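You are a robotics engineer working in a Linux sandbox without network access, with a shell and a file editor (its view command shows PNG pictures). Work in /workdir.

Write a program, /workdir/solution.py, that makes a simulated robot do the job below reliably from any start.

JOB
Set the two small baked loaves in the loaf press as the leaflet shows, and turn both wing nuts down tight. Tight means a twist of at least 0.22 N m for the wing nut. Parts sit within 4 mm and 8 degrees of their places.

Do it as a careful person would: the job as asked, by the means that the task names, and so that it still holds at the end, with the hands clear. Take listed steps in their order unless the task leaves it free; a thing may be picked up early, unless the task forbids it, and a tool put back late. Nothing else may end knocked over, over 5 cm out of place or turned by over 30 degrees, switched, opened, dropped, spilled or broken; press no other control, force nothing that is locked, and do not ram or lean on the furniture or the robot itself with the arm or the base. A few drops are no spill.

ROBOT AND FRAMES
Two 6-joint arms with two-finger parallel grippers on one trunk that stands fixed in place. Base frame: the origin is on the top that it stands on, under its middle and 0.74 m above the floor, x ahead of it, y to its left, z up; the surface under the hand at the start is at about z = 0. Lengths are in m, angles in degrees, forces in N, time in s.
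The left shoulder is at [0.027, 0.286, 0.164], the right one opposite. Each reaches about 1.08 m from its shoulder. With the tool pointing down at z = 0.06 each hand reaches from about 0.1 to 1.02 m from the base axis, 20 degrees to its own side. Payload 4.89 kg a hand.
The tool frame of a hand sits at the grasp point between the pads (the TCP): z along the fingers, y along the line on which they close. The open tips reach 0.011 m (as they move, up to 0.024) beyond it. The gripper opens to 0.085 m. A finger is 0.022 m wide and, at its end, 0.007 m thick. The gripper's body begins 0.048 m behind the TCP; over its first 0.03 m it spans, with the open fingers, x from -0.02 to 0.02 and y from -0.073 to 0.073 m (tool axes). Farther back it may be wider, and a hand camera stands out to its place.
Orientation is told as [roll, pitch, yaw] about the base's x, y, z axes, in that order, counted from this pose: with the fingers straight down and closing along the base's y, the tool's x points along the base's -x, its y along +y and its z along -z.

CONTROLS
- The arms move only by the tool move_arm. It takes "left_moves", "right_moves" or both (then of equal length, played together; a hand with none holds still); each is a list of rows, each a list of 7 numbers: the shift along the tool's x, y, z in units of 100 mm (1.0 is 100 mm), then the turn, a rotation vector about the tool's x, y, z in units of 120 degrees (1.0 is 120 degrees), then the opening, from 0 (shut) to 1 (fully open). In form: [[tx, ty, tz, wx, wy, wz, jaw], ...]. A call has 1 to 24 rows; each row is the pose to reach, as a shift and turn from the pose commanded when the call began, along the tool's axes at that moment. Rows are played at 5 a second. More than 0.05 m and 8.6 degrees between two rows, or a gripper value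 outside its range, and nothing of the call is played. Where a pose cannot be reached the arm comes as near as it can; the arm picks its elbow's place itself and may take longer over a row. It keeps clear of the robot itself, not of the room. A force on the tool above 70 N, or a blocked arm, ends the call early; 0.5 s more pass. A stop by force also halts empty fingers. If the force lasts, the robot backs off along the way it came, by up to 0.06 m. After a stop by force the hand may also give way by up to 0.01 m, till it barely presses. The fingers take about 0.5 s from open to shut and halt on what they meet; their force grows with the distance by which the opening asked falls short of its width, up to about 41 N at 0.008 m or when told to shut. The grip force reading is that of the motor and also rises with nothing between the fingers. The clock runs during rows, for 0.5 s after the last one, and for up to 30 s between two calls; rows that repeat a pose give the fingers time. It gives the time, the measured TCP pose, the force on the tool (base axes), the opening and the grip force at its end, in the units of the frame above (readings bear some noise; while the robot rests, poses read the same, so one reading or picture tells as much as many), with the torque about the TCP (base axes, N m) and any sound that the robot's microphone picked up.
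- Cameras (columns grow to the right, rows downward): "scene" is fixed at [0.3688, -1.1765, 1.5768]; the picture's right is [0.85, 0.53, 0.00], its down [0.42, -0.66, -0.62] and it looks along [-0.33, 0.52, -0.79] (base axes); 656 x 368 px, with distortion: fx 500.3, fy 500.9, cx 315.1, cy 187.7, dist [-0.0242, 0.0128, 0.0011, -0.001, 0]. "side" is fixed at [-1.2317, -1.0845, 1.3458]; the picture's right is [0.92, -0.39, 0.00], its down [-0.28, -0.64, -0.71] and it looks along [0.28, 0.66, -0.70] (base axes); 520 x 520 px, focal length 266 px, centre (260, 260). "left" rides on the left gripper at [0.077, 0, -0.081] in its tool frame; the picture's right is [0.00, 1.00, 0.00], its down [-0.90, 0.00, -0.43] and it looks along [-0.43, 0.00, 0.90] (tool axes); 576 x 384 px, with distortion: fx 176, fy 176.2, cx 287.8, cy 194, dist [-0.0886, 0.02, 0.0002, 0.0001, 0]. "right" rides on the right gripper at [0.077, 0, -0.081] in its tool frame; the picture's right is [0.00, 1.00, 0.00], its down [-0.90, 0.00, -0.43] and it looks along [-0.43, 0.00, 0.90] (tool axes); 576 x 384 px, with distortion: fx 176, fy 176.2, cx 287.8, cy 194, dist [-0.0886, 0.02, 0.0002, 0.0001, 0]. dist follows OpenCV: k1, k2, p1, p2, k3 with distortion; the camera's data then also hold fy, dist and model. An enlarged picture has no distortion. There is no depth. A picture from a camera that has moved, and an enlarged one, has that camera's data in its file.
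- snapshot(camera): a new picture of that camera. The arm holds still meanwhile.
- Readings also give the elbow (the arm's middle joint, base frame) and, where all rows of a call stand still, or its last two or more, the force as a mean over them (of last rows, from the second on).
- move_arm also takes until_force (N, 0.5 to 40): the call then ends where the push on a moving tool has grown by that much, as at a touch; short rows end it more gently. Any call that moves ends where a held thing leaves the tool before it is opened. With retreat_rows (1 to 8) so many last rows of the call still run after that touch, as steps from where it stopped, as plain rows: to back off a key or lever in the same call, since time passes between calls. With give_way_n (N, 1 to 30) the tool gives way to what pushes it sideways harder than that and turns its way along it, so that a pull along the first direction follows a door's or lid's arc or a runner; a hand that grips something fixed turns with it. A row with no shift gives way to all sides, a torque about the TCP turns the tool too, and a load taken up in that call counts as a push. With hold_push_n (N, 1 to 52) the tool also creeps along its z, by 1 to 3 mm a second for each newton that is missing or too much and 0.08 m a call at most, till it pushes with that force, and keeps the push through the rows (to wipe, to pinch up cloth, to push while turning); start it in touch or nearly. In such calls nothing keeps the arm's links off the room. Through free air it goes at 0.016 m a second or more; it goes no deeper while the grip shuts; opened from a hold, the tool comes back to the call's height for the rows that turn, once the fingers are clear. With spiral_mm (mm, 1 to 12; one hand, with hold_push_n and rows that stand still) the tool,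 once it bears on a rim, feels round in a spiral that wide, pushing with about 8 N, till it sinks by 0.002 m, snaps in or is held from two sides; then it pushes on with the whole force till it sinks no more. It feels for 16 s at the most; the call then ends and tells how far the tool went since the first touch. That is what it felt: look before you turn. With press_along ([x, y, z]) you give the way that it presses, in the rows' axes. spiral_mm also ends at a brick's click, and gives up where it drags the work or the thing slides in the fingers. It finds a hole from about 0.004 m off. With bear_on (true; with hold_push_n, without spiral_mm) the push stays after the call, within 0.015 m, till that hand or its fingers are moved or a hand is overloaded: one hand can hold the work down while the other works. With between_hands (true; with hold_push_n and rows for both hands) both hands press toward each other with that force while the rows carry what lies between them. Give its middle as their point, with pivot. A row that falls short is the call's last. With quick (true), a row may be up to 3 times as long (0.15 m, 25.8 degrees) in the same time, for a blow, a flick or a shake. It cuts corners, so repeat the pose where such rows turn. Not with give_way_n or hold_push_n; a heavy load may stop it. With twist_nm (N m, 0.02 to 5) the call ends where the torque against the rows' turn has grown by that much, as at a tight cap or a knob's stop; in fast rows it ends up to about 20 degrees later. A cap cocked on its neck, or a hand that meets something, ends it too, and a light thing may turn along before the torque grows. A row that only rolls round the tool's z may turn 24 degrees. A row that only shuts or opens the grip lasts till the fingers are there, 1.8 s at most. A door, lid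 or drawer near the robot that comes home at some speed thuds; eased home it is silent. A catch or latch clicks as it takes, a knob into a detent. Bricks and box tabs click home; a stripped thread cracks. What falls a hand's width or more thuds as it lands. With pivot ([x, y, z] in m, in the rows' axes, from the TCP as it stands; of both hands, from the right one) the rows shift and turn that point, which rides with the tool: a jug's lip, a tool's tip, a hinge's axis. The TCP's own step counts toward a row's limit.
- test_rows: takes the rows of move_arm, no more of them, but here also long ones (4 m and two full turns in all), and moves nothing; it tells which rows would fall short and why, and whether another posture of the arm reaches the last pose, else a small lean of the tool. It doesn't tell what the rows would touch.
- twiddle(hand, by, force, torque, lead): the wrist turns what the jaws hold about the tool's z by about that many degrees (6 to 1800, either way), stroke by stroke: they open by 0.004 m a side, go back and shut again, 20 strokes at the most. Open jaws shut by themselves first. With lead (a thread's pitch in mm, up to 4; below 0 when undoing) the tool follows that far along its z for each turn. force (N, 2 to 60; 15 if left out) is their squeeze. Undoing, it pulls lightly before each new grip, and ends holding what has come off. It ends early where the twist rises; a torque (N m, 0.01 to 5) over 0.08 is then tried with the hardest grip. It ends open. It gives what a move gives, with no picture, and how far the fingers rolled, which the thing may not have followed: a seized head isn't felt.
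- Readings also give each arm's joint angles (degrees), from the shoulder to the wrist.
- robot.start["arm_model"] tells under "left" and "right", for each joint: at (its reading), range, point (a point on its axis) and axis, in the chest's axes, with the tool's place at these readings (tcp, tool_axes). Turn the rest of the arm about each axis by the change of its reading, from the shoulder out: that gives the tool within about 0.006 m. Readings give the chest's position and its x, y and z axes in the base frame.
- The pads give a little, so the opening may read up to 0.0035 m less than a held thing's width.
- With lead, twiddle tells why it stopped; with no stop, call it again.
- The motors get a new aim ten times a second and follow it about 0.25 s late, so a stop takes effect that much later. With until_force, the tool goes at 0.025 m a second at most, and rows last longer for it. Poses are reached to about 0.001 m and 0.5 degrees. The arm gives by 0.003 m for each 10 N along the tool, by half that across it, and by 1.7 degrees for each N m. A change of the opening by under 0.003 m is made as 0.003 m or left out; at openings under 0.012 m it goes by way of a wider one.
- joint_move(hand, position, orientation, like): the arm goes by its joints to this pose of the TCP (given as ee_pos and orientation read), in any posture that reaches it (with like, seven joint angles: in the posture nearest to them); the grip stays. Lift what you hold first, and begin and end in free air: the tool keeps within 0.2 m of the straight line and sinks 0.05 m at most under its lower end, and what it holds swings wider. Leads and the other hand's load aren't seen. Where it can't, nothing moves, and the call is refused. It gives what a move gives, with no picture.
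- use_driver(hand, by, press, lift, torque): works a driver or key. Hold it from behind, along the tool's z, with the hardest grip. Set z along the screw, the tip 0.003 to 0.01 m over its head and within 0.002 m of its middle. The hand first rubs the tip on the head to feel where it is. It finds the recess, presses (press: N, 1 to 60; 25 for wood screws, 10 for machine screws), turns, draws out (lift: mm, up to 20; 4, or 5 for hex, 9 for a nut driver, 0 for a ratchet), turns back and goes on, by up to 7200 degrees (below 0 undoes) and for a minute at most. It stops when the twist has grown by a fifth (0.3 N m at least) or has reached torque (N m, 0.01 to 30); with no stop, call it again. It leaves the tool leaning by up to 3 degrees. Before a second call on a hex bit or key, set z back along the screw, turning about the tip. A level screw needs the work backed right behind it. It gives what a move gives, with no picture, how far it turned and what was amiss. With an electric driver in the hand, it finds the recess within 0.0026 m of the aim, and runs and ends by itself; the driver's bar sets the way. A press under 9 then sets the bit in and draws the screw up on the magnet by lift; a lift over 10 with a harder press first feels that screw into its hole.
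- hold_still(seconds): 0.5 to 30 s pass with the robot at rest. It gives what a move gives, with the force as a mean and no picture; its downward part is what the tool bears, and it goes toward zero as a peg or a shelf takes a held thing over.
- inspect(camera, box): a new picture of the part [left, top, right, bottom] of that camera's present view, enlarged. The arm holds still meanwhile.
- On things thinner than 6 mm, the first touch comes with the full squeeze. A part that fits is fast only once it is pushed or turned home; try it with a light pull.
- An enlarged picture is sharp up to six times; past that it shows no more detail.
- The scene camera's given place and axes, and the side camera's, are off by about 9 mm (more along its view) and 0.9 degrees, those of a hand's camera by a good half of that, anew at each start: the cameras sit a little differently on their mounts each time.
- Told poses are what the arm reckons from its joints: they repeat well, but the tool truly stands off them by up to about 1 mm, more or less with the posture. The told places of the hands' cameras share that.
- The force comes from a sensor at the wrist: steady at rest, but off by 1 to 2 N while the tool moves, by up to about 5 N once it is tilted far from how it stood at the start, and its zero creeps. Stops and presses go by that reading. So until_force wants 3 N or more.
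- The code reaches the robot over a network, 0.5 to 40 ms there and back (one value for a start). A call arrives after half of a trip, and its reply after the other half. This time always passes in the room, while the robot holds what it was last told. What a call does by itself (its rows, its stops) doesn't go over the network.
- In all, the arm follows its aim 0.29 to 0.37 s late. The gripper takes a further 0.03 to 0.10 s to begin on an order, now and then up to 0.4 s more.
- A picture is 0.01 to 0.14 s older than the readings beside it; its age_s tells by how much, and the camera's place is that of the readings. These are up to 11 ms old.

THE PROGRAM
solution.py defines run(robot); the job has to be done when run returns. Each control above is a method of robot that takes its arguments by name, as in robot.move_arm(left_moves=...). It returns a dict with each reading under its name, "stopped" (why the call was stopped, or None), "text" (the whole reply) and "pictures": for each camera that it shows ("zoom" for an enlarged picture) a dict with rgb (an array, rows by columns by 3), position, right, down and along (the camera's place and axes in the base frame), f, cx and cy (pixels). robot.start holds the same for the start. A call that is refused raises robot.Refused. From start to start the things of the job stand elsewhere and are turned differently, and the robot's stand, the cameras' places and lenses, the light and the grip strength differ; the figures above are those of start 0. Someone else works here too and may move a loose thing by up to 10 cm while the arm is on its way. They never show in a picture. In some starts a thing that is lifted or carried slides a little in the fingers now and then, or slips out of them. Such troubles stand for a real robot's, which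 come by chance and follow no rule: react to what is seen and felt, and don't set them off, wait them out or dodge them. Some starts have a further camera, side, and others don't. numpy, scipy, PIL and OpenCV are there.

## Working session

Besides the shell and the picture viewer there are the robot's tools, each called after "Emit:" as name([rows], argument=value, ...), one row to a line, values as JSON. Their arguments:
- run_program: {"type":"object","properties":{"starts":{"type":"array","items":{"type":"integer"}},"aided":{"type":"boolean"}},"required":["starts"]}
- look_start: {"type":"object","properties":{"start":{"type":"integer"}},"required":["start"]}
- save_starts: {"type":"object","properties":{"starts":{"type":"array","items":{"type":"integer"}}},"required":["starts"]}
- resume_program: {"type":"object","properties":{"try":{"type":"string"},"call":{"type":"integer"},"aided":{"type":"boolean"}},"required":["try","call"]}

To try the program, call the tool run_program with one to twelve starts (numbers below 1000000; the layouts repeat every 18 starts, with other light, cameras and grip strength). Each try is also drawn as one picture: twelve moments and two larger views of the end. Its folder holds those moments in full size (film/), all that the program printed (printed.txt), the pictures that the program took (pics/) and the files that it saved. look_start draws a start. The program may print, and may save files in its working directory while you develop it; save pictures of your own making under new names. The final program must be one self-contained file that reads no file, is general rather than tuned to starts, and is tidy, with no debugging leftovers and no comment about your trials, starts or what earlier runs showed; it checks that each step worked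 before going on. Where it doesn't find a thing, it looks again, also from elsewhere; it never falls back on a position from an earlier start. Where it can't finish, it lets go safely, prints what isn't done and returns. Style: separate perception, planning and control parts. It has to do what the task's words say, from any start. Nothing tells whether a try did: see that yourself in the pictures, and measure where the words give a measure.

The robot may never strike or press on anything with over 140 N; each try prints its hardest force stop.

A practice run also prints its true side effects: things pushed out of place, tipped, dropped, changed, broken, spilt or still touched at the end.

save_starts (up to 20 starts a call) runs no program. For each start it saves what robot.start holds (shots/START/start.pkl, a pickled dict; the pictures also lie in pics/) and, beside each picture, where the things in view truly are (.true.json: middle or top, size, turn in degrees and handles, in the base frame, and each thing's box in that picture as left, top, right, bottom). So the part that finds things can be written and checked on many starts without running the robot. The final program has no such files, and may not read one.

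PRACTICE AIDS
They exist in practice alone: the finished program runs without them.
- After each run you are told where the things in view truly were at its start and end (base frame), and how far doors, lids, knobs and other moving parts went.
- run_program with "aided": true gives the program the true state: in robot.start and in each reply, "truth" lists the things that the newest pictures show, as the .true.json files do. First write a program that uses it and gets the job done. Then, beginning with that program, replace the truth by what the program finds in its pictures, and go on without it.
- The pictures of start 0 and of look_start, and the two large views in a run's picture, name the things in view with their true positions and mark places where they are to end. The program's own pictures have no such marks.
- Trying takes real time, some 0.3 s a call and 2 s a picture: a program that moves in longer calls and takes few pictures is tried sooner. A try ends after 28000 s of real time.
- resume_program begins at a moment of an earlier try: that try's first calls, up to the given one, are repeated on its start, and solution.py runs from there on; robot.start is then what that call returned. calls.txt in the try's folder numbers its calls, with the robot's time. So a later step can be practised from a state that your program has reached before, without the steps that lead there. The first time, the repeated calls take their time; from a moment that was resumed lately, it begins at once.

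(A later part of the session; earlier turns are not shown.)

```bash
cd /workdir && cat src/a_geometry.py src/b_edges.py
```

```text
import collections
import functools
import itertools
from dataclasses import dataclass, replace

import cv2
import numpy as np
from scipy import ndimage
from scipy.linalg import block_diag
from scipy.spatial import ConvexHull
from scipy.spatial.transform import Rotation

# ======================================================================================
# Geometry. Poses are 4 x 4 matrices, lengths are in metres and angles in degrees.
# ======================================================================================

MM = 0.001
EX, EY, EZ = np.eye(3)
HANDS = ("left", "right")
DOWN = np.diag([-1.0, 1.0, -1.0, 1.0])  # the tool with its fingers straight down
FULL_OPENING = 0.085
ROW_STEP, ROW_TURN = 0.04, 8.0


def unit(v):
    v = np.asarray(v, float)
    return v / np.maximum(np.linalg.norm(v, axis=-1, keepdims=True), 1e-12)


def pose(rotation=None, position=(0, 0, 0)):
    T = np.eye(4)
    if rotation is not None:
        T[:3, :3] = rotation
    T[:3, 3] = position
    return T


def shift(x=0.0, y=0.0, z=0.0):
    return pose(None, (x, y, z))


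def spin(vector):
    """Rotation matrix of a rotation vector in radians."""
    return cv2.Rodrigues(np.asarray(vector, float))[0]


def turn(axis, degrees):
    return pose(spin(unit(axis) * np.radians(degrees)))


def rotation_vector(R):
    return Rotation.from_matrix(R[:3, :3]).as_rotvec()


def inverse(T):
    return pose(T[:3, :3].T, -T[:3, :3].T @ T[:3, 3])


def transform(T, points):
    return np.asarray(points) @ T[:3, :3].T + T[:3, 3]


def moved(T, offset):
    return pose(T[:3, :3], T[:3, 3] + offset)


def nudged(T, step):
    """The pose shifted by step[:3] and turned about its own origin by step[3:] (radians)."""
    return pose(spin(step[3:]) @ T[:3, :3], T[:3, 3] + step[:3])


def difference(A, B):
    """The step that nudges pose B onto pose A."""
    return np.r_[A[:3, 3] - B[:3, 3], rotation_vector(A[:3, :3] @ B[:3, :3].T)]


def distance(A, B):
    return float(np.linalg.norm(A[:3, 3] - B[:3, 3]))


def angle(a, b):
    return np.degrees(np.arccos(np.clip(unit(a) @ unit(b), -1, 1)))


def turn_between(A, B):
    return np.degrees(np.linalg.norm(difference(A, B)[3:]))


def aligning(a, b):
    """The smallest rotation that takes direction a to direction b."""
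    axis = np.cross(unit(a), unit(b))
    if np.linalg.norm(axis) < 1e-9:
        axis = np.cross(a, EX + 0.3 * EY)
    return turn(axis, angle(a, b))


def heading(direction):
    return np.degrees(np.arctan2(direction[1], direction[0]))


def unspun(T, like):
    """The pose turned about its own z until its x is nearest to that of another pose."""
    return T @ turn(EZ, heading(T[:3, :3].T @ like[:3, 0]))


def other(hand):
    return HANDS[hand == "left"]


def string_of_balls(first, last, radius, count):
    """Rows of x, y, z and radius: balls evenly spaced from one centre to another."""
    return np.c_[np.linspace(first, last, count), np.full(count, radius)]


def blend(A, B, shares):
    """Poses at the given shares of the straight way from A to B."""
    step = difference(B, A)
    return np.array([nudged(A, share * step) for share in shares])


class Solid:
    """A box with rounded upright edges, for keeping clear of; fully rounded it is a cylinder."""

    def __init__(self, frame, half, radius=0.0, margin=0.0):
        self.frame, self.half, self.radius, self.margin = frame, np.array(half, float), radius, margin
        extent = np.abs(frame[:3, :3]) @ self.half + margin
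        self.low, self.high = frame[:3, 3] - extent, frame[:3, 3] + extent

    def at(self, T, margin=0.0):
        return Solid(T @ self.frame, self.half, self.radius, self.margin + margin)

    def distances(self, points):
        x, y, z = (np.abs((points - self.frame[:3, 3]) @ self.frame[:3, :3]) - self.half).T
        x, y = x + self.radius, y + self.radius
        side = np.hypot(np.maximum(x, 0), np.maximum(y, 0)) + np.minimum(np.maximum(x, y), 0) - self.radius
        return np.hypot(np.maximum(side, 0), np.maximum(z, 0)) + np.minimum(np.maximum(side, z), 0) - self.margin


# ======================================================================================
# Perception: pictures, and fitting a known shape to their edges
# ======================================================================================

PLAIN_GREEN = (-0.19, -0.29)
HUE_SPREAD = 0.05
MATERIALS = {  # the range of each material's hue, counted from the hue of the green board
    "green": ((-0.01, -0.02), (0.02, 0.02)),
    "blue": ((-0.03, 0.39), (0.08, 0.32)),
    "grey": ((0.18, 0.25), (0.25, 0.15)),
    "crust": ((0.43, 0.13), (0.64, -0.06)),
    "wood": ((0.34, 0.04), (0.54, -0.38)),
}


class Shape:
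    """A rigid thing as a union of convex solids, with sample points along its edges."""

    def __init__(self, spacing):
        self.spacing = spacing
        self.solids, self.pieces = [], []  # the face planes and the corners of each solid
        self.samples = np.zeros((0, 15))  # point, tangent, two face normals, crease, rounding, solid

    def add_edge(self, a, b, normal_1, normal_2, crease=True, rounding=0.0, solid=-1):
        count = max(1, round(np.linalg.norm(b - a) / self.spacing))
        rest = np.r_[unit(b - a), normal_1, normal_2, crease, rounding, solid]
        points = a + (b - a) * ((np.arange(count) + 0.5) / count)[:, None]
        self.samples = np.vstack([self.samples, np.c_[points, np.tile(rest, (count, 1))]])

    def add_solid(self, corners, rounding=0.0, creases=True, edges=True):
        """Adds the hull of the corners, grown by the rounding radius."""
        corners = np.asarray(corners, float)
        hull = ConvexHull(corners)
        normals = hull.equations[:, :3]
        for i, neighbours in enumerate(hull.neighbors if edges else ()):
            for j in neighbours[neighbours > i]:
                bend = angle(normals[i], normals[j])
                if bend > 0.5:
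                    a, b = corners[np.intersect1d(hull.simplices[i], hull.simplices[j])]
                    self.add_edge(a, b, normals[i], normals[j], creases and bend > 35, rounding, len(self.solids))
        self.solids.append(np.unique(np.round(hull.equations - [0, 0, 0, 0.7 * rounding], 6), axis=0))
        self.pieces.append(corners + 0.8 * rounding * np.sign(corners - corners.mean(0)))
        return self

    @property
    def corners(self):
        return np.vstack(self.pieces)

    def add_loop(self, points, normal):
        """Adds a closed line drawn on a face, such as the mouth of a hole."""
        for a, b in zip(points, np.roll(points, -1, 0)):
            self.add_edge(a, b, normal, normal)
        return self

    def outline(self, eye, self_hiding=True):
        """Points and tangents of the edges seen from the eye, all in the shape's frame."""
        s = self.samples
        sight = eye - s[:, :3]
        front_1, front_2 = (s[:, 6:9] * sight).sum(1) > 0, (s[:, 9:12] * sight).sum(1) > 0
        seen = (front_1 != front_2) | (front_1 & front_2 & (s[:, 12] > 0))
        s, sight, rim = s[seen], sight[seen], (front_1 != front_2)[seen]
        outward = unit(s[:, 6:9] + s[:, 9:12])
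        across = unit(np.cross(s[:, 3:6], sight))
        across *= np.sign((across * outward).sum(1))[:, None]
        points = s[:, :3] + s[:, 13:14] * np.where(rim[:, None], across, outward)
        if self_hiding and len(self.solids) > 1:
            free = ~self.hides(eye, points, own=s[:, 14])
            points, s = points[free], s[free]
        return points, s[:, 3:6]

    def hides(self, eye, points, margin=-0.2 * MM, own=None):
        """Which of the points the solids hide from the eye."""
        hidden = np.zeros(len(points), bool)
        for index, planes in enumerate(self.solids):
            outside = planes[:, :3] @ eye + planes[:, 3] - margin
            rate = (points - eye) @ planes[:, :3].T
            with np.errstate(divide="ignore", invalid="ignore"):
                crossing = -outside / rate
            enter = np.where(rate < 0, crossing, 0).max(1)
            leave = np.where(rate >= 0, crossing, 1).min(1)
            hit = np.maximum(enter, 0) < np.minimum(leave, 1)
            hidden |= hit if own is None else hit & (own != index)
        return hidden


class View:
    """An undistorted picture from a hand camera, and what is known to block its sight."""

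    def __init__(self, rgb, f, centre, tool, mount, filled=None):
        self.rgb, self.f, self.centre = rgb, f, np.array(centre)
        self.tool, self.camera = tool, tool @ mount
        self.size = np.array(rgb.shape[1::-1])
        self.filled = np.pad(np.ones(self.size[::-1] - 6, bool), 3) if filled is None else filled
        self.screens = []   # (shape, pose) of what stands in front of all else: the hand, the leaflet
        self.blockers = []  # (shape, pose) of other things that may hide a part
        self.green = np.array(PLAIN_GREEN)  # the board's hue as this camera shows it
        self._blurred, self._materials, self._open = {}, None, None

    @property
    def eye(self):
        return self.camera[:3, 3]

    def project(self, points):
        """Pixel places and depths of points of the base frame."""
        local = (np.asarray(points) - self.eye) @ self.camera[:3, :3]
        depth = np.maximum(local[..., 2], 1e-3)
        return self.centre + self.f * local[..., :2] / depth[..., None], depth

    def covers(self, pixels):
        columns, rows = np.moveaxis(np.clip(np.rint(pixels), 0, self.size - 1).astype(int), -1, 0)
        return self.filled[rows, columns]

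    def sees(self, points):
        seen = self.covers(self.project(points)[0])
        for shape, T in self.screens + self.blockers:
            back = inverse(T)
            seen[seen] = ~shape.hides(transform(back, self.eye), transform(back, points[seen]), 0.5 * MM)
        return seen

    def blurred(self, blur):
        blur = 0.8 * 1.5 ** max(0, round(np.log(max(blur, 0.1) / 0.8) / np.log(1.5)))
        if blur not in self._blurred:
            self._blurred[blur] = cv2.GaussianBlur(self.rgb.astype(np.float32), (0, 0), blur) + 15
        return self._blurred[blur]

    def hues(self):
        """Logarithms of red and blue over green, which shadows leave almost alone."""
        levels = np.log(cv2.GaussianBlur(self.rgb.astype(np.float32), (0, 0), 1.0) + 6)
        return levels[..., ::2] - levels[..., 1:2]

    def material(self, name):
        """How likely each pixel shows the material."""
        if self._materials is None:
            hues, fits = self.hues() - self.green.astype(np.float32), {}
            for key, ends in MATERIALS.items():
                first, last = np.array(ends, np.float32)
                along = np.clip((hues - first) @ (last - first) / ((last - first) ** 2).sum(), 0, 1)
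                fits[key] = np.exp(-((hues - first - along[..., None] * (last - first)) ** 2).sum(2) / (2 * HUE_SPREAD ** 2))
            total = sum(fits.values()) + 1e-4
            self._materials = {key: fit / total for key, fit in fits.items()}
            # Wooden parts differ from the wooden table only by being yellower.
            self._materials["wood"] *= np.clip((0.05 - hues[..., 1]) / 0.2, 0, 2)
        return self._materials[name]

    def silhouette(self, shape, T, corner=(0, 0), size=None):
        """The pixels that a shape covers, in the whole picture or in a window of it."""
        mask = np.zeros(tuple(self.size if size is None else size)[::-1], np.uint8)
        for piece in shape.pieces:
            pixels, depth = self.project(transform(T, piece))
            outline = cv2.convexHull(np.rint(8 * np.clip(pixels - corner, -1e4, 1e4)).astype(np.int32))
            if depth.max() > 0.01:
                cv2.fillConvexPoly(mask, outline, 1, shift=3)
        return mask

    def open_pixels(self):
        """The pixels that no screen covers."""
        if self._open is None:
            self._open = self.filled & (sum(self.silhouette(shape, T) for shape, T in self.screens) == 0)
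        return self._open

    def add_screen(self, shape, T):
        self.screens, self._open = self.screens + [(shape, T)], None

    def remount(self, mount):
        self.camera, self._open = self.tool @ mount, None

    def image_normals(self, points, tangents):
        pixels, depth = self.project(points)
        along = unit(self.project(points + tangents * 1e-4)[0] - pixels)
        return pixels, depth, np.stack([-along[..., 1], along[..., 0]], -1)


def stitched(views):
    """One view made of several enlargements that were taken from the same place."""
    f = np.mean([view.f for view in views])
    low = np.min([-view.centre * f / view.f for view in views], 0)
    high = np.max([(view.size - view.centre) * f / view.f for view in views], 0)
    size = tuple((high - low).astype(int).tolist())
    total, weight = np.zeros(size[::-1] + (3,), np.float32), np.zeros(size[::-1], np.float32)
    for view in views:
        warp = np.c_[np.eye(2) * f / view.f, -low - view.centre * f / view.f]
        inner = np.pad(np.ones(view.size[::-1] - 4, np.float32), 2)
        share = cv2.warpAffine(cv2.distanceTransform(inner.astype(np.uint8), cv2.DIST_C, 3), warp, size)
        total += share[..., None] * cv2.warpAffine(view.rgb, warp, size, flags=cv2.INTER_CUBIC, borderMode=cv2.BORDER_REPLICATE)
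        weight += share
    rgb = (total / np.maximum(weight, 1e-6)[..., None]).astype(np.uint8)
    tool = views[0].tool
    return View(rgb, f, -low, tool, inverse(tool) @ views[0].camera, ndimage.binary_erosion(weight > 0, iterations=3))


def sample(image, pixels):
    pixels = pixels.astype(np.float32)
    return cv2.remap(image, pixels[..., 0], pixels[..., 1], cv2.INTER_LINEAR, borderMode=cv2.BORDER_REPLICATE)


class EdgeMatch:
    """For each visible edge point of a shape, the strongest picture edges across it."""
    KEPT = 4
    HALF_STRENGTH = 0.06

    def __init__(self, view, shape, T, reach):
        local, tangents = shape.outline(transform(inverse(T), view.eye))
        points = transform(T, local)
        seen = view.sees(points)
        self.view, self.local, self.possible = view, local[seen], len(local)
        self.count = len(self.local)
        if self.count == 0:
            return
        self.pixels, depth, self.normals = view.image_normals(points[seen], tangents[seen] @ T[:3, :3].T)
        self.scale = depth / view.f
        span = max(reach / np.median(self.scale), 4.0)
        step = max(0.75, span / 16)
        offsets = np.arange(-round(span / step) - 2, round(span / step) + 3) * step
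        image = view.blurred(step)
        line = self.pixels[:, None] + offsets[:, None] * self.normals[:, None]
        along = (self.normals[:, ::-1] * [1, -1])[:, None] * max(1.5, 1.5 * step)
        profile = sum(sample(image, line + k * along) for k in (-1, 0, 1)) / 3
        slope = (profile[:, 2:] - profile[:, :-2]) / profile.mean(1, keepdims=True)
        grey = slope.mean(2, keepdims=True)
        strength = np.sqrt(grey[..., 0] ** 2 + 3 * ((slope - grey) ** 2).sum(2))
        before, peak, after = strength[:, :-2], strength[:, 1:-1], strength[:, 2:]
        height = peak - 0.7 * np.percentile(strength, 35, axis=1)[:, None]
        height = np.where((peak > before) & (peak >= after), np.maximum(height, 0), 0)
        place = offsets[2:-2] + step * 0.5 * (before - after) / np.minimum(before - 2 * peak + after, -1e-9)
        best = np.argsort(-height, 1)[:, :self.KEPT]
        height = np.take_along_axis(height, best, 1)
        self.places = np.where(height > 0, np.take_along_axis(place, best, 1), 0)
        self.weights = height ** 2 / (height ** 2 + self.HALF_STRENGTH ** 2) * np.sqrt(height / (height[:, :1] + 1e-9))

    def pull(self, T, width):
        """Per point: the gap to the likeliest edge in metres, its weight, and the way to close it."""
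        points = transform(T, self.local)
        pixels, _ = self.view.project(points)
        gaps = (self.places - ((pixels - self.pixels) * self.normals).sum(1)[:, None]) * self.scale[:, None]
        width = np.maximum(width, 0.8 * self.scale)[:, None]
        likely = self.weights * np.exp(-0.5 * (gaps / width) ** 2)
        total = likely.sum(1) + 1e-12
        lean = ((pixels - self.view.centre) * self.normals).sum(1) / self.view.f
        way = np.c_[self.normals, -lean] @ self.view.camera[:3, :3].T
        return points, (likely * gaps).sum(1) / total, total / (total + 0.15), way, likely.max(1)


@dataclass
class Fit:
    pose: np.ndarray
    score: float  # share of the visible edge points that lie on a picture edge
    seen: float   # share of the edge points that are in sight


EDGE_NOISE = 0.5 * MM


def belief(shift_spread, turn_spread, axes=None):
    """Weights that hold a fit near its guess; the spreads count along the given axes."""
    axes = np.eye(3) if axes is None else axes[:3, :3]
    weights = np.zeros((6, 6))
    weights[:3, :3] = axes @ np.diag(np.ones(3) / np.square(shift_spread)) @ axes.T
    weights[3:, 3:] = axes @ np.diag(np.ones(3) / np.radians(turn_spread) ** 2) @ axes.T
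    return weights


def fit_shape(shape, guess, views, reach=4 * MM, hold=None, finest=0.35 * MM):
    """Refines a pose, coarse to fine, until the shape's edges lie on the pictures' edges."""
    hold = belief(0.02, 20) if hold is None else hold
    T, width = guess, reach / 2
    for last in itertools.count():
        matches = [EdgeMatch(view, shape, T, 2.5 * width + 0.5 * MM) for view in views]
        possible = sum(m.possible for m in matches)
        matches = [m for m in matches if m.count]
        if sum(m.count for m in matches) < 8:
            return Fit(T, 0.0, 0.0)
        for _ in range(4):
            normal, right = hold.copy(), hold @ difference(guess, T)
            for match in matches:
                points, gaps, weights, way, _ = match.pull(T, width)
                rows = np.c_[way, np.cross(points - T[:3, 3], way)]
                weighted = rows.T * weights / max(EDGE_NOISE, 0.5 * width) ** 2
                normal += weighted @ rows
                right += weighted @ gaps
            T = nudged(T, np.linalg.solve(normal, right))
        if width <= finest:
            support = np.concatenate([m.pull(T, 1.5 * finest)[4] for m in matches])
            return Fit(T, float(support.mean()), len(support) / possible)
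        width = max(finest, width * 0.55)


def calibrated_mount(told, mount, views, shape, guess, hold):
    """Adjusts a camera's mount and a landmark's pose until all views agree. Also tells how well the worst one does."""
    T = guess
    for width in MM * np.array([8, 6, 5, 3, 2, 1.2, 0.8, 0.5, 0.4, 0.4]):
        normal, support = block_diag(belief(8 * MM, 0.8), hold), []
        right = normal @ np.r_[difference(told, mount), difference(guess, T)]
        for view in views:
            view.remount(mount)
            match = EdgeMatch(view, shape, T, 2.5 * width + 0.5 * MM)
            if match.count:
                points, gaps, weights, way, found = match.pull(T, width)
                tool_axes = view.tool[:3, :3]
                rows = np.c_[-way @ tool_axes, -np.cross(points - view.eye, way) @ tool_axes, way, np.cross(points - T[:3, 3], way)]
                weighted = rows.T * weights / max(EDGE_NOISE, 0.5 * width) ** 2
                normal += weighted @ rows
                right += weighted @ gaps
                support.append(found.mean())
        step = np.linalg.solve(normal, right)
        mount, T = nudged(mount, step[:6]), nudged(T, step[6:])
    return mount, min(support, default=0.0)
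```

```bash
cd /workdir && cat src/c_shapes.py src/d_kinds.py
```

```text
# ======================================================================================
# The parts of the loaf press. Each has its origin under its middle and x along its length.
# Their measures are in millimetres.
# ======================================================================================

STUD_X, SHOULDER_Z, STUD_TOP_Z = 125, 100, 136.5
SEAT_X, SEAT_Z = 52, 18


def block(length, width, bottom, top, x=0.0, y=0.0, inset=0.0):
    """Corners of a box given in millimetres."""
    dx, dy = length / 2 - inset, width / 2 - inset
    return MM * np.array(list(itertools.product((x - dx, x + dx), (y - dy, y + dy), (bottom + inset, top - inset))))


def ring(diameter, z, x=0.0, sides=32):
    """Points of a level circle given in millimetres."""
    a = np.arange(sides) * 2 * np.pi / sides
    return MM * np.c_[x + diameter / 2 * np.cos(a), diameter / 2 * np.sin(a), np.full(sides, z)]


def drum(diameter, bottom, top, x=0.0):
    return np.vstack([ring(diameter, bottom, x), ring(diameter, top, x)])


def rounded_oblong(length, width, radius, z):
    """Points of a level rectangle with round corners given in millimetres."""
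    return MM * np.array([(sx * (length / 2 - radius) + radius * np.cos(a), sy * (width / 2 - radius) + radius * np.sin(a), z)
                          for k, (sx, sy) in enumerate(((1, 1), (-1, 1), (-1, -1), (1, -1)))
                          for a in np.radians(90 * k + np.array([0, 30, 60, 90]))])


def tube_shape(diameter, bore, height, spacing):
    shape = Shape(spacing).add_solid(drum(diameter, 0, height))
    return shape.add_loop(ring(bore, height, sides=20), EZ).add_loop(ring(bore, 0, sides=20), -EZ)


def base_shape():
    shape = Shape(7 * MM).add_solid(block(290, 100, 0, 18, inset=3), 3 * MM, creases=False)
    for side, end in itertools.product((-1, 1), repeat=2):
        shape.add_solid(block(3, 66, 17, 22, side * SEAT_X + end * 48.5))
        for y in (-31.5, 31.5):
            shape.add_solid(block(35, 3, 17, 22, side * SEAT_X + end * 29.5, y))
    for x in (-STUD_X, STUD_X):
        shape.add_solid(drum(15, 18, SHOULDER_Z, x))
    shape.spacing = 2 * MM
    for x in (-STUD_X, STUD_X):
        shape.add_solid(np.vstack([drum(7.8, SHOULDER_Z, STUD_TOP_Z - 2, x), ring(5.7, STUD_TOP_Z, x)]))
    return shape


def bar_shape():
    shape = Shape(5 * MM).add_solid(block(284, 32, 0, 14))
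    for x in (-STUD_X, STUD_X):
        shape.add_loop(ring(10, 14, x, 16), EZ).add_loop(ring(10, 0, x, 16), -EZ)
    return shape


def mould_shape():
    outer = np.vstack([rounded_oblong(91.5, 57.5, 6, z) for z in (0, 54)])
    return Shape(4 * MM).add_solid(outer).add_loop(rounded_oblong(86.7, 53.3, 3.5, 54), EZ)


def mould_walls():
    shape = Shape(1).add_solid(block(88, 54, 0, 2.5), edges=False)
    for side in (-1, 1):
        shape.add_solid(block(88, 2, 0, 54, y=side * 27.7), edges=False).add_solid(block(2, 54, 0, 54, x=side * 44.6), edges=False)
    return shape


def plate_shape():
    shape = Shape(3 * MM).add_solid(block(83, 49, 0, 8, inset=1.7), 1.7 * MM, creases=False)
    return shape.add_solid(np.vstack([drum(16, 8, 25.4), ring(12, 29)]))


WING = [(7, 2.6), (18.7, 6.2), (21, 16.8), (20.6, 18.8), (19, 20.2), (14, 21.1), (12, 20.2), (7, 11.8)]


def nut_shape():
    shape = tube_shape(17, 8.7, 12, 1.5 * MM)
    for side in (-1, 1):
        shape.add_solid(MM * np.array([(side * x, y, z) for x, z in WING for y in (-1.85, 1.85)]))
    return shape


@functools.lru_cache(128)
def hand_shape(gap):
    """The fingers and the palm at an opening, as far as they can block the hand camera's sight."""
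    y, z = gap / 2 / MM, finger_reach(gap) / MM
    shape = Shape(1).add_solid(block(40, 60, -110, -48), edges=False)
    for side in (-1, 1):
        pieces = [block(23, 8, z - 38, z + 0.5, y=y + 3.8), block(16, 14, z - 42, z - 6, y=y + 7),
                  np.vstack([block(40, 16, z - 50, z - 37, y=y + 9), block(30, 14, z - 58, z - 44, y=y + 27),
                             block(40, 66, -92, -80, y=36)])]
        for corners in pieces:
            shape.add_solid(corners * [1, side, 1], edges=False)
    return shape


def box_solid(length, width, bottom, top, x=0.0, y=0.0, radius=0.0):
    return Solid(shift(x * MM, y * MM, (bottom + top) / 2 * MM), MM * np.array([length, width, top - bottom]) / 2, radius * MM)


def drum_solid(diameter, bottom, top, x=0.0):
    return box_solid(diameter, diameter, bottom, top, x, radius=diameter / 2)


@dataclass
class Rest:
    """A way in which a part can lie on a level floor."""
    tip: np.ndarray         # its turn from upright
    period: float           # the turn about the vertical that brings it to the same look
    usual: bool = True
    rolls: bool = False     # whether it may also have rolled about its own z
    raised: float = 0.0     # the height of a holder under it


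@dataclass
class Kind:
    name: str
    count: int
    material: str
    shape: Shape
    solids: list
    rests: list
    turns: int              # how many turns about its z leave it looking the same
    least_score: float      # a right fit to a close view scores more than this
    flips: bool = False     # whether it is the same upside down
    yaw_step: float = 15.0  # how finely its turn has to be guessed before a fit
    walls: Shape = None     # what hides other things, if it is hollow
    teeters: float = 0.0    # a tilt from which it falls upright, for standing it up with a less steep hand

    def __post_init__(self):
        corners = self.shape.corners
        self.middle = (corners.min(0) + corners.max(0)) / 2
        self.radius = np.linalg.norm(corners - self.middle, axis=1).max()
        self.skin = np.vstack([corners, self.shape.samples[:, :3]])
        flips = [np.eye(4), shift(z=2 * self.middle[2]) @ turn(EX, 180)][:1 + self.flips]
        self.symmetries = np.array([turn(EZ, 360 * k / self.turns) @ flip for flip in flips for k in range(self.turns)])

    @property
    def is_round(self):
        return self.turns > 2

    @property
    def landings(self):
        """The ways in which it may be let go on a level floor."""
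        return [rest for rest in self.rests if rest.usual and not rest.raised] + [Rest(turn(EX, self.teeters), 360)] * (self.teeters > 0)

    def landed(self, T):
        """The pose in which it comes to rest when it is let go on a level floor."""
        if not 5 < angle(T[:3, 2], EZ) < self.teeters + 10:
            return T
        points = transform(T, self.skin)
        pivot = points[points[:, 2].argmin()]
        return shift(*pivot) @ aligning(T[:3, 2], EZ) @ shift(*-pivot) @ T

    def lying(self, rest, yaw):
        """Its pose in a rest with its middle at the origin."""
        return turn(EZ, yaw) @ rest.tip @ shift(*-self.middle)


UPRIGHT = np.eye(4)
BASE = Kind("base", 1, "blue", base_shape(),
            [box_solid(290, 100, 0, 22)] + [drum_solid(*size, x) for x in (-STUD_X, STUD_X)
                                            for size in ((15, 18, SHOULDER_Z), (8, SHOULDER_Z, STUD_TOP_Z))],
            [Rest(UPRIGHT, 180)], turns=2, least_score=0.38, yaw_step=3)
BAR = Kind("bar", 1, "wood", bar_shape(), [box_solid(284, 32, 0, 14)],
           [Rest(UPRIGHT, 180), Rest(turn(EX, 90), 180, usual=False)], turns=2, least_score=0.55, flips=True, yaw_step=2)
MOULD = Kind("mould", 2, "grey", mould_shape(),
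             [box_solid(91.5, 2.5, 0, 54, y=y) for y in (-27.5, 27.5)]
             + [box_solid(2.5, 57.5, 0, 54, x=x) for x in (-44.5, 44.5)] + [box_solid(91.5, 57.5, 0, 3)],
             [Rest(UPRIGHT, 180), Rest(turn(EX, 90), 360, usual=False), Rest(turn(EY, 90), 360, usual=False),
              Rest(turn(EX, 180), 180, usual=False)], turns=2, least_score=0.38, yaw_step=7.5, walls=mould_walls())
PLATE = Kind("plate", 2, "grey", plate_shape(), [box_solid(83, 49, 0, 8), drum_solid(16, 8, 29)],
             [Rest(UPRIGHT, 180), Rest(turn(EX, 131), 360, usual=False), Rest(turn(EY, 149), 360, usual=False)],
             turns=2, least_score=0.4, yaw_step=7.5)
LOAF = Kind("loaf", 2, "crust", Shape(3 * MM).add_solid(block(82, 48, 0, 40, inset=5.5), 5.5 * MM, creases=False),
            [box_solid(82, 48, 0, 40, radius=5)],
            [Rest(UPRIGHT, 180), Rest(turn(EX, 90), 180, usual=False), Rest(turn(EY, 90), 180, usual=False)],
            turns=2, least_score=0.33, flips=True, yaw_step=7.5)
SPACER = Kind("spacer", 2, "wood", tube_shape(32, 17.3, 30, 2.5 * MM), [drum_solid(32, 0, 30)],
              [Rest(UPRIGHT, 0), Rest(turn(EX, 90), 180, rolls=True)], turns=24, least_score=0.5, flips=True, yaw_step=22.5)
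WASHER = Kind("washer", 2, "grey", tube_shape(24, 8.8, 4, 2 * MM), [drum_solid(24, 0, 4)],
              [Rest(UPRIGHT, 0, raised=8 * MM), Rest(UPRIGHT, 0)], turns=24, least_score=0.5, flips=True)
NUT = Kind("wing nut", 2, "grey", nut_shape(), [drum_solid(17, 0, 12), box_solid(42, 3.7, 4, 21)],
           [Rest(UPRIGHT, 180), Rest(turn(EX, 90), 360, rolls=True), Rest(turn(EX, 124), 360, usual=False)],
           turns=2, least_score=0.52, yaw_step=20, teeters=26)
KINDS = (BASE, BAR, MOULD, PLATE, LOAF, SPACER, WASHER, NUT)

BOARD_SHAPE = Shape(12 * MM).add_solid(block(680, 310, 0, 12, inset=1), 1 * MM, creases=False)
BOARD_SOLID = box_solid(680, 310, 0, 12)
PEG_SOLID = drum_solid(13, 12, 25)
LEAFLET_SHAPE = Shape(12 * MM).add_solid(block(420, 326, -0.5, 0.5, y=163), creases=False)
LEAFLET_SOLID = box_solid(424, 332, -150, 4, y=163)
LEAFLET_BEHIND_BOARD = shift(y=0.164) @ turn(EX, 54)


@dataclass(eq=False)
class Thing:
    kind: Kind
    pose: np.ndarray = None  # where it is, or was last seen
    lost: bool = False
    placed: bool = False

    @property
    def middle(self):
        return transform(self.pose, self.kind.middle)

    def resting_belief(self):
        """How far a closer look may correct the pose of the part where it rests."""
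        upright, lying = abs(self.pose[2, 2]) > 0.9995, abs(self.pose[2, 2]) < 0.03
        if upright or lying:
            return resting_belief(self.pose, True, lying and any(rest.rolls for rest in self.kind.rests), 3 * MM)
        return belief([3 * MM, 3 * MM, 0.4 * MM], [1.5, 1.5, 5])

    def solids(self, margin=0.0):
        return [solid.at(self.pose, margin) for solid in self.kind.solids]
```

```bash
cd /workdir && cat src/e_finder.py src/f_scene.py
```

```text
# ======================================================================================
# Perception: finding the board and the parts
# ======================================================================================

class Plan:
    """A level grid over a region (x from, x to, y from, y to), on which views can be laid together."""

    def __init__(self, region, step):
        self.step = step
        self.x, self.y = np.meshgrid(np.arange(*region[:2], step), np.arange(*region[2:], step))

    def points(self, z):
        return np.stack([self.x, self.y, z + 0 * self.x], -1)

    def material(self, views, name, z):
        """The mean likelihood of a material at a height, and how many views show each cell."""
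        total, count = np.zeros(self.x.shape, np.float32), np.zeros(self.x.shape, np.float32)
        for view in views:
            pixels = view.project(self.points(z))[0]
            shown = sample(view.open_pixels().astype(np.uint8), pixels) > 0
            total += shown * sample(view.material(name), pixels)
            count += shown
        return total / np.maximum(count, 1), count

    def stencil(self, shape, T, band):
        """A filter that takes the mean over a shape's footprint, less the mean over a band round it."""
        half = int((np.abs(transform(T, shape.corners)[:, :2]).max() + band) / self.step) + 2
        inside = np.zeros((2 * half + 1, 2 * half + 1), np.uint8)
        for piece in shape.pieces:
            outline = np.rint(8 * (transform(T, piece)[:, :2] / self.step + half)).astype(np.int32)
            cv2.fillConvexPoly(inside, cv2.convexHull(outline), 1, shift=3)
        around = band_round(inside, band / self.step)
        return (inside / inside.sum() - around / around.sum()).astype(np.float32)


def band_round(mask, width):
    gaps = cv2.distanceTransform(1 - mask, cv2.DIST_L2, 3)
    return (gaps > 0) & (gaps <= max(width, 1.5))


def board_hue(views):
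    """The hue of the green board as one camera shows it."""
    hues = np.vstack([view.hues()[view.filled][::23] for view in views])
    green = np.array(PLAIN_GREEN)
    for reach in (0.22, 0.15, 0.1, 0.1):
        near = np.linalg.norm(hues - green, axis=1) < reach
        if near.any():
            green = np.median(hues[near], 0)
    return green


def find_board(views, region):
    """The pose of the green board, with its y pointing away from the robot, or None."""
    plan = Plan(region, 3 * MM)
    height = 2 * BOARD_SOLID.half[2]
    green = ndimage.binary_opening(plan.material(views, "green", height)[0] > 0.6, iterations=3)
    if green.sum() * plan.step ** 2 < BOARD_SOLID.half[0] * BOARD_SOLID.half[1]:
        return None
    corners = cv2.boxPoints(cv2.minAreaRect(np.c_[plan.x[green], plan.y[green]].astype(np.float32))).astype(float)
    length = max(corners[1] - corners[0], corners[2] - corners[1], key=np.linalg.norm)
    guess = shift(*corners.mean(0)) @ turn(EZ, heading(length * -np.sign(length[1])))
    return fit_shape(BOARD_SHAPE, guess, views, 14 * MM, belief([0.02, 0.02, 1e-6], [1e-4, 1e-4, 3]), 0.8 * MM).pose


def find_leaflet(views, board):
    """The pose of the leaflet that stands behind the board."""
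    hold = belief([0.03, 0.03, 1e-6], [1e-4, 1e-4, 3])
    fits = [fit_shape(LEAFLET_SHAPE, board @ shift(x=along) @ LEAFLET_BEHIND_BOARD, views, 16 * MM, hold, 1 * MM)
            for along in (0, -0.025, 0.025)]
    return max(fits, key=lambda fit: fit.score).pose


class Ground:
    """The table top and the level slabs on it, on which parts come to rest."""

    def __init__(self, slabs):
        self.slabs = slabs

    def heights(self, points):
        heights = np.zeros(points.shape[:-1])
        for slab in self.slabs:
            local = np.abs((points - slab.frame[:3, 3]) @ slab.frame[:3, :3])
            over = (local[..., :2] < slab.half[:2]).all(-1)
            heights = np.where(over, np.maximum(heights, slab.frame[2, 3] + slab.half[2]), heights)
        return heights

    def resting(self, kind, T):
        """The poses in which a part may rest at a place: level, and leaning over a slab's edge."""
        middle, points = transform(T, kind.middle), transform(T, kind.skin)
        poses = [(moved(T, EZ * (self.heights(middle) - points[:, 2].min())), True)]
        for slab in self.slabs:
            local = transform(inverse(slab.frame), middle)[:2]
            side = np.argmax(np.abs(local) - slab.half[:2])
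            if abs(abs(local[side]) - slab.half[side]) < kind.radius:
                hinge = np.cross(EZ, slab.frame[:3, side] * np.sign(local[side]))
                leaning = [self._leaning(kind, T, middle, hinge, tilt) for tilt in range(3, 34, 2)]
                mismatch, leant = min(leaning, key=lambda entry: entry[0])
                if mismatch < 2.5 * MM:
                    poses.append((leant, False))
        return poses

    def _leaning(self, kind, T, middle, hinge, tilt):
        T = shift(*middle) @ turn(hinge, tilt) @ shift(*-middle) @ T
        points = transform(T, kind.skin)
        heights = self.heights(points)
        lifts, high = heights - points[:, 2], heights == heights.max()
        mismatch = abs(lifts[high].max() - lifts[~high].max()) if not high.all() else np.inf
        return mismatch, moved(T, EZ * lifts.max())


def colour_contrast(kind, T, views):
    """How much more of the part's material its silhouette holds than a band round it."""
    contrasts = []
    for view in views:
        pixels, depth = view.project(transform(T, kind.shape.corners))
        band = 4 * MM * view.f / depth.mean()
        low, high = (np.clip(end, 0, view.size).astype(int) for end in (pixels.min(0) - band, pixels.max(0) + band + 2))
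        if (high - low).min() > 4:
            window = np.s_[low[1]:high[1], low[0]:high[0]]
            inside, shown = view.silhouette(kind.shape, T, low, high - low), view.open_pixels()[window]
            likely = view.material(kind.material)[window]
            within, around = likely[shown & (inside > 0)], likely[shown & band_round(inside, band)]
            if len(around) > 20 and len(within) > 0.3 * inside.sum() > 0:
                contrasts.append(within.mean() - around.mean())
    return float(np.mean(contrasts)) if contrasts else 0.0


def top_likeness(kind, T, view):
    """How well the colours on top of an upright part suit its material."""
    body = kind.shape.pieces[0]
    probes = transform(T, np.c_[0.75 * body[:, :2], np.full(len(body), body[:, 2].max())])
    probes = probes[view.sees(probes)]
    return float(sample(view.material(kind.material), view.project(probes)[0][None]).mean()) if len(probes) else 0.0


def resting_belief(T, level, rolls=False, spread=8 * MM):
    """What is known beforehand of a part that rests at about a pose."""
    hold = belief([spread, spread, 0.15 * MM], [0.15, 0.15, 20]) if level else belief([spread, spread, 4 * MM], [7, 7, 20])
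    if rolls and level:
        axis = T[:3, 2]
        hold[3:, 3:] = belief(1, [0.7, 15, 20], pose(np.c_[unit(np.cross(axis, EZ)), axis, EZ]))[3:, 3:]
    return hold


def judged_fit(kind, guess, views, reach, hold):
    """A fit whose score also counts the colours within its silhouette."""
    fit = fit_shape(kind.shape, guess, views, reach, hold)
    if fit.score > 0:
        fit.score = 0.6 * fit.score + 0.4 * min(1.0, colour_contrast(kind, fit.pose, views) / 0.8)
    return fit


class Finder:
    """Searches views for the parts of one kind: first by colour and footprint, then by their edges."""
    HOPELESS_SCORE, GOOD_SCORE, SURE_SCORE = 0.3, 0.45, 0.68
    LEAST_CONTRAST = 0.12

    def __init__(self, views, ground, region, taken):
        self.views, self.ground, self.region, self.taken = views, ground, region, list(taken)

    def find(self, kind, count):
        """The poses of up to count parts that lie outside the taken solids, the surest first."""
        fits, found = [], []
        for usual in (True, False):
            rests = [rest for rest in kind.rests if rest.usual == usual]
            if rests and sum(fit.score > self.SURE_SCORE for fit in fits) < count:
                fits += [self._best_fit(kind, guesses) for guesses in self._places(kind, rests, count + 3)]
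        least = self.HOPELESS_SCORE if kind is BASE else self.GOOD_SCORE  # much of the base may be covered
        for fit in sorted(fits, key=lambda fit: -fit.score):
            thing = Thing(kind, fit.pose)
            if len(found) < count and fit.score > least and self._free(thing.middle[None])[0]:
                found.append(fit.pose)
                self.taken += thing.solids()
        return found

    def rough_pose(self, kind):
        """Where the colours alone put an upright part, or None."""
        places = self._places(kind, kind.rests[:1], 1)
        return self.ground.resting(kind, places[0][0][1])[0][0] if places else None

    def _free(self, points):
        return np.min([solid.distances(points) for solid in self.taken] + [np.ones(len(points))], 0) > 4 * MM

    def _places(self, kind, rests, most):
        """For each of the likeliest places, the (rest, pose) guesses that suit the colours there."""
        plan = Plan(self.region, 3 * MM if kind.radius > 0.04 else 1.5 * MM)
        guesses, responses = [], []
        for rest in rests:
            height = np.ptp(transform(rest.tip, kind.shape.pieces[0])[:, 2])
            levels = self.ground.heights(plan.points(0)) + rest.raised + 0.7 * height
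            likely = plan.material(self.views, kind.material, levels)[0]
            for yaw in np.arange(0, max(rest.period, 1), kind.yaw_step):
                guesses.append((rest, kind.lying(rest, yaw)))
                responses.append(cv2.filter2D(likely, -1, plan.stencil(kind.shape, guesses[-1][1], 8 * MM)))
        responses = np.array(responses) * self._free(plan.points(levels).reshape(-1, 3)).reshape(levels.shape)
        places = []
        while len(places) < most and responses.max() > self.LEAST_CONTRAST:
            peak = np.unravel_index(responses.max(0).argmax(), levels.shape)
            gaps = np.hypot(plan.x - plan.x[peak], plan.y - plan.y[peak])
            near = gaps < 8 * MM
            local, x, y = responses[:, near], plan.x[near], plan.y[near]
            order = np.argsort(-local.max(1))[:3 if kind.radius > 0.04 else None]
            places.append([(guesses[k][0], shift(x[local[k].argmax()], y[local[k].argmax()]) @ guesses[k][1]) for k in order])
            responses[:, gaps < min(1.2 * kind.radius, 0.05)] = 0
        return places

    def _best_fit(self, kind, guesses):
        """The best fit from the guesses at one place; a doubtful one is tried again from all round it."""
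        place = guesses[0][1][:3, 3]
        views = [view for view in self.views if view.covers(view.project(place)[0])] or self.views
        tried = sorted(((self._rested_fit(kind, rest, guess, views), rest, guess) for rest, guess in guesses),
                       key=lambda entry: entry[0].score)
        best = tried[-1][0]
        for _, rest, guess in {id(entry[1]): entry for entry in tried}.values():
            for way in ring(16, 0, sides=6):
                if self.HOPELESS_SCORE < best.score < self.SURE_SCORE:
                    best = max(best, self._rested_fit(kind, rest, moved(guess, way), views), key=lambda fit: fit.score)
        return best

    def _rested_fit(self, kind, rest, guess, views):
        fits = [judged_fit(kind, moved(T, EZ * rest.raised), views, 6 * MM, resting_belief(T, level, rest.rolls))
                for T, level in self.ground.resting(kind, guess)]
        return max(fits, key=lambda fit: fit.score)


class Scene:
    """What is known of the work place: the robot's stand, the board, the leaflet and the parts."""
    REGION = (0.05, 0.64, -0.5, 0.54)
    SURROUNDINGS = [drum_solid(100, 0, 1200),                    # the robot's mast
                    box_solid(2000, 800, 0, 200, y=1050),        # the counter to the left, with its things
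                    box_solid(400, 3000, 0, 1200, x=1050)]       # the wall ahead
    LOOSE_HEIGHT, PRESS_HEIGHT, LEAFLET_HEIGHT = 0.075, 0.17, 0.28

    def __init__(self, feet):
        self.fixtures = self.SURROUNDINGS + [drum_solid(165, 0, 55).at(shift(*foot[:2])) for foot in feet]
        self.board = self.leaflet = None
        self.pegs = []  # those of the board, on which the washers lie
        self.things = [Thing(kind, lost=True) for kind in KINDS for _ in range(kind.count)]
        self.base = self.of_kind(BASE)[0]

    def of_kind(self, kind):
        return [thing for thing in self.things if thing.kind is kind]

    def known(self, without=()):
        return [thing for thing in self.things if not thing.lost and thing not in without]

    def unknown_height(self):
        """The height under which things may stand that are not where they are thought to be."""
        return self.LEAFLET_HEIGHT if self.leaflet is None else self.PRESS_HEIGHT if self.base.lost else self.LOOSE_HEIGHT

    def bodies(self, without=()):
        """The solids of all that stands on the table and on the board."""
        leaflet = [] if self.leaflet is None else [LEAFLET_SOLID.at(self.leaflet)]
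        return self.fixtures + leaflet + [solid for thing in self.known(without) for solid in thing.solids()]

    def solids(self, without=()):
        return self.bodies(without) + self.pegs + ([] if self.board is None else [BOARD_SOLID.at(self.board)])

    def ground(self):
        return Ground([BOARD_SOLID.at(self.board)])

    def fitted(self, thing, views, guess, reach, hold):
        """A fit of a part's pose that leaves out the edges which other parts hide."""
        for view in views:
            view.blockers = [(near.kind.walls or near.kind.shape, near.pose) for near in self.known([thing])
                             if distance(near.pose, guess) < near.kind.radius + thing.kind.radius + 0.1]
        fit = fit_shape(thing.kind.shape, guess, views, reach, hold)
        if thing.kind.is_round:
            fit.pose = unspun(fit.pose, guess)
        return fit

    def lose(self, thing):
        """Marks a part as one to be searched for. What has been placed on the base is lost along with it."""
        for other_thing in self.things:
            other_thing.lost |= other_thing is thing or (thing is self.base and other_thing.placed)

    def record(self, thing, T):
        """Notes where a part has been found. What has been placed on the base has moved along with it."""
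        if thing is self.base and thing.pose is not None:
            T = min(T @ BASE.symmetries, key=lambda variant: turn_between(variant, thing.pose))
            for rider in self.things:
                if rider.placed and rider is not thing:
                    rider.pose, rider.lost = T @ inverse(thing.pose) @ rider.pose, False
        thing.pose, thing.lost = T, False
```

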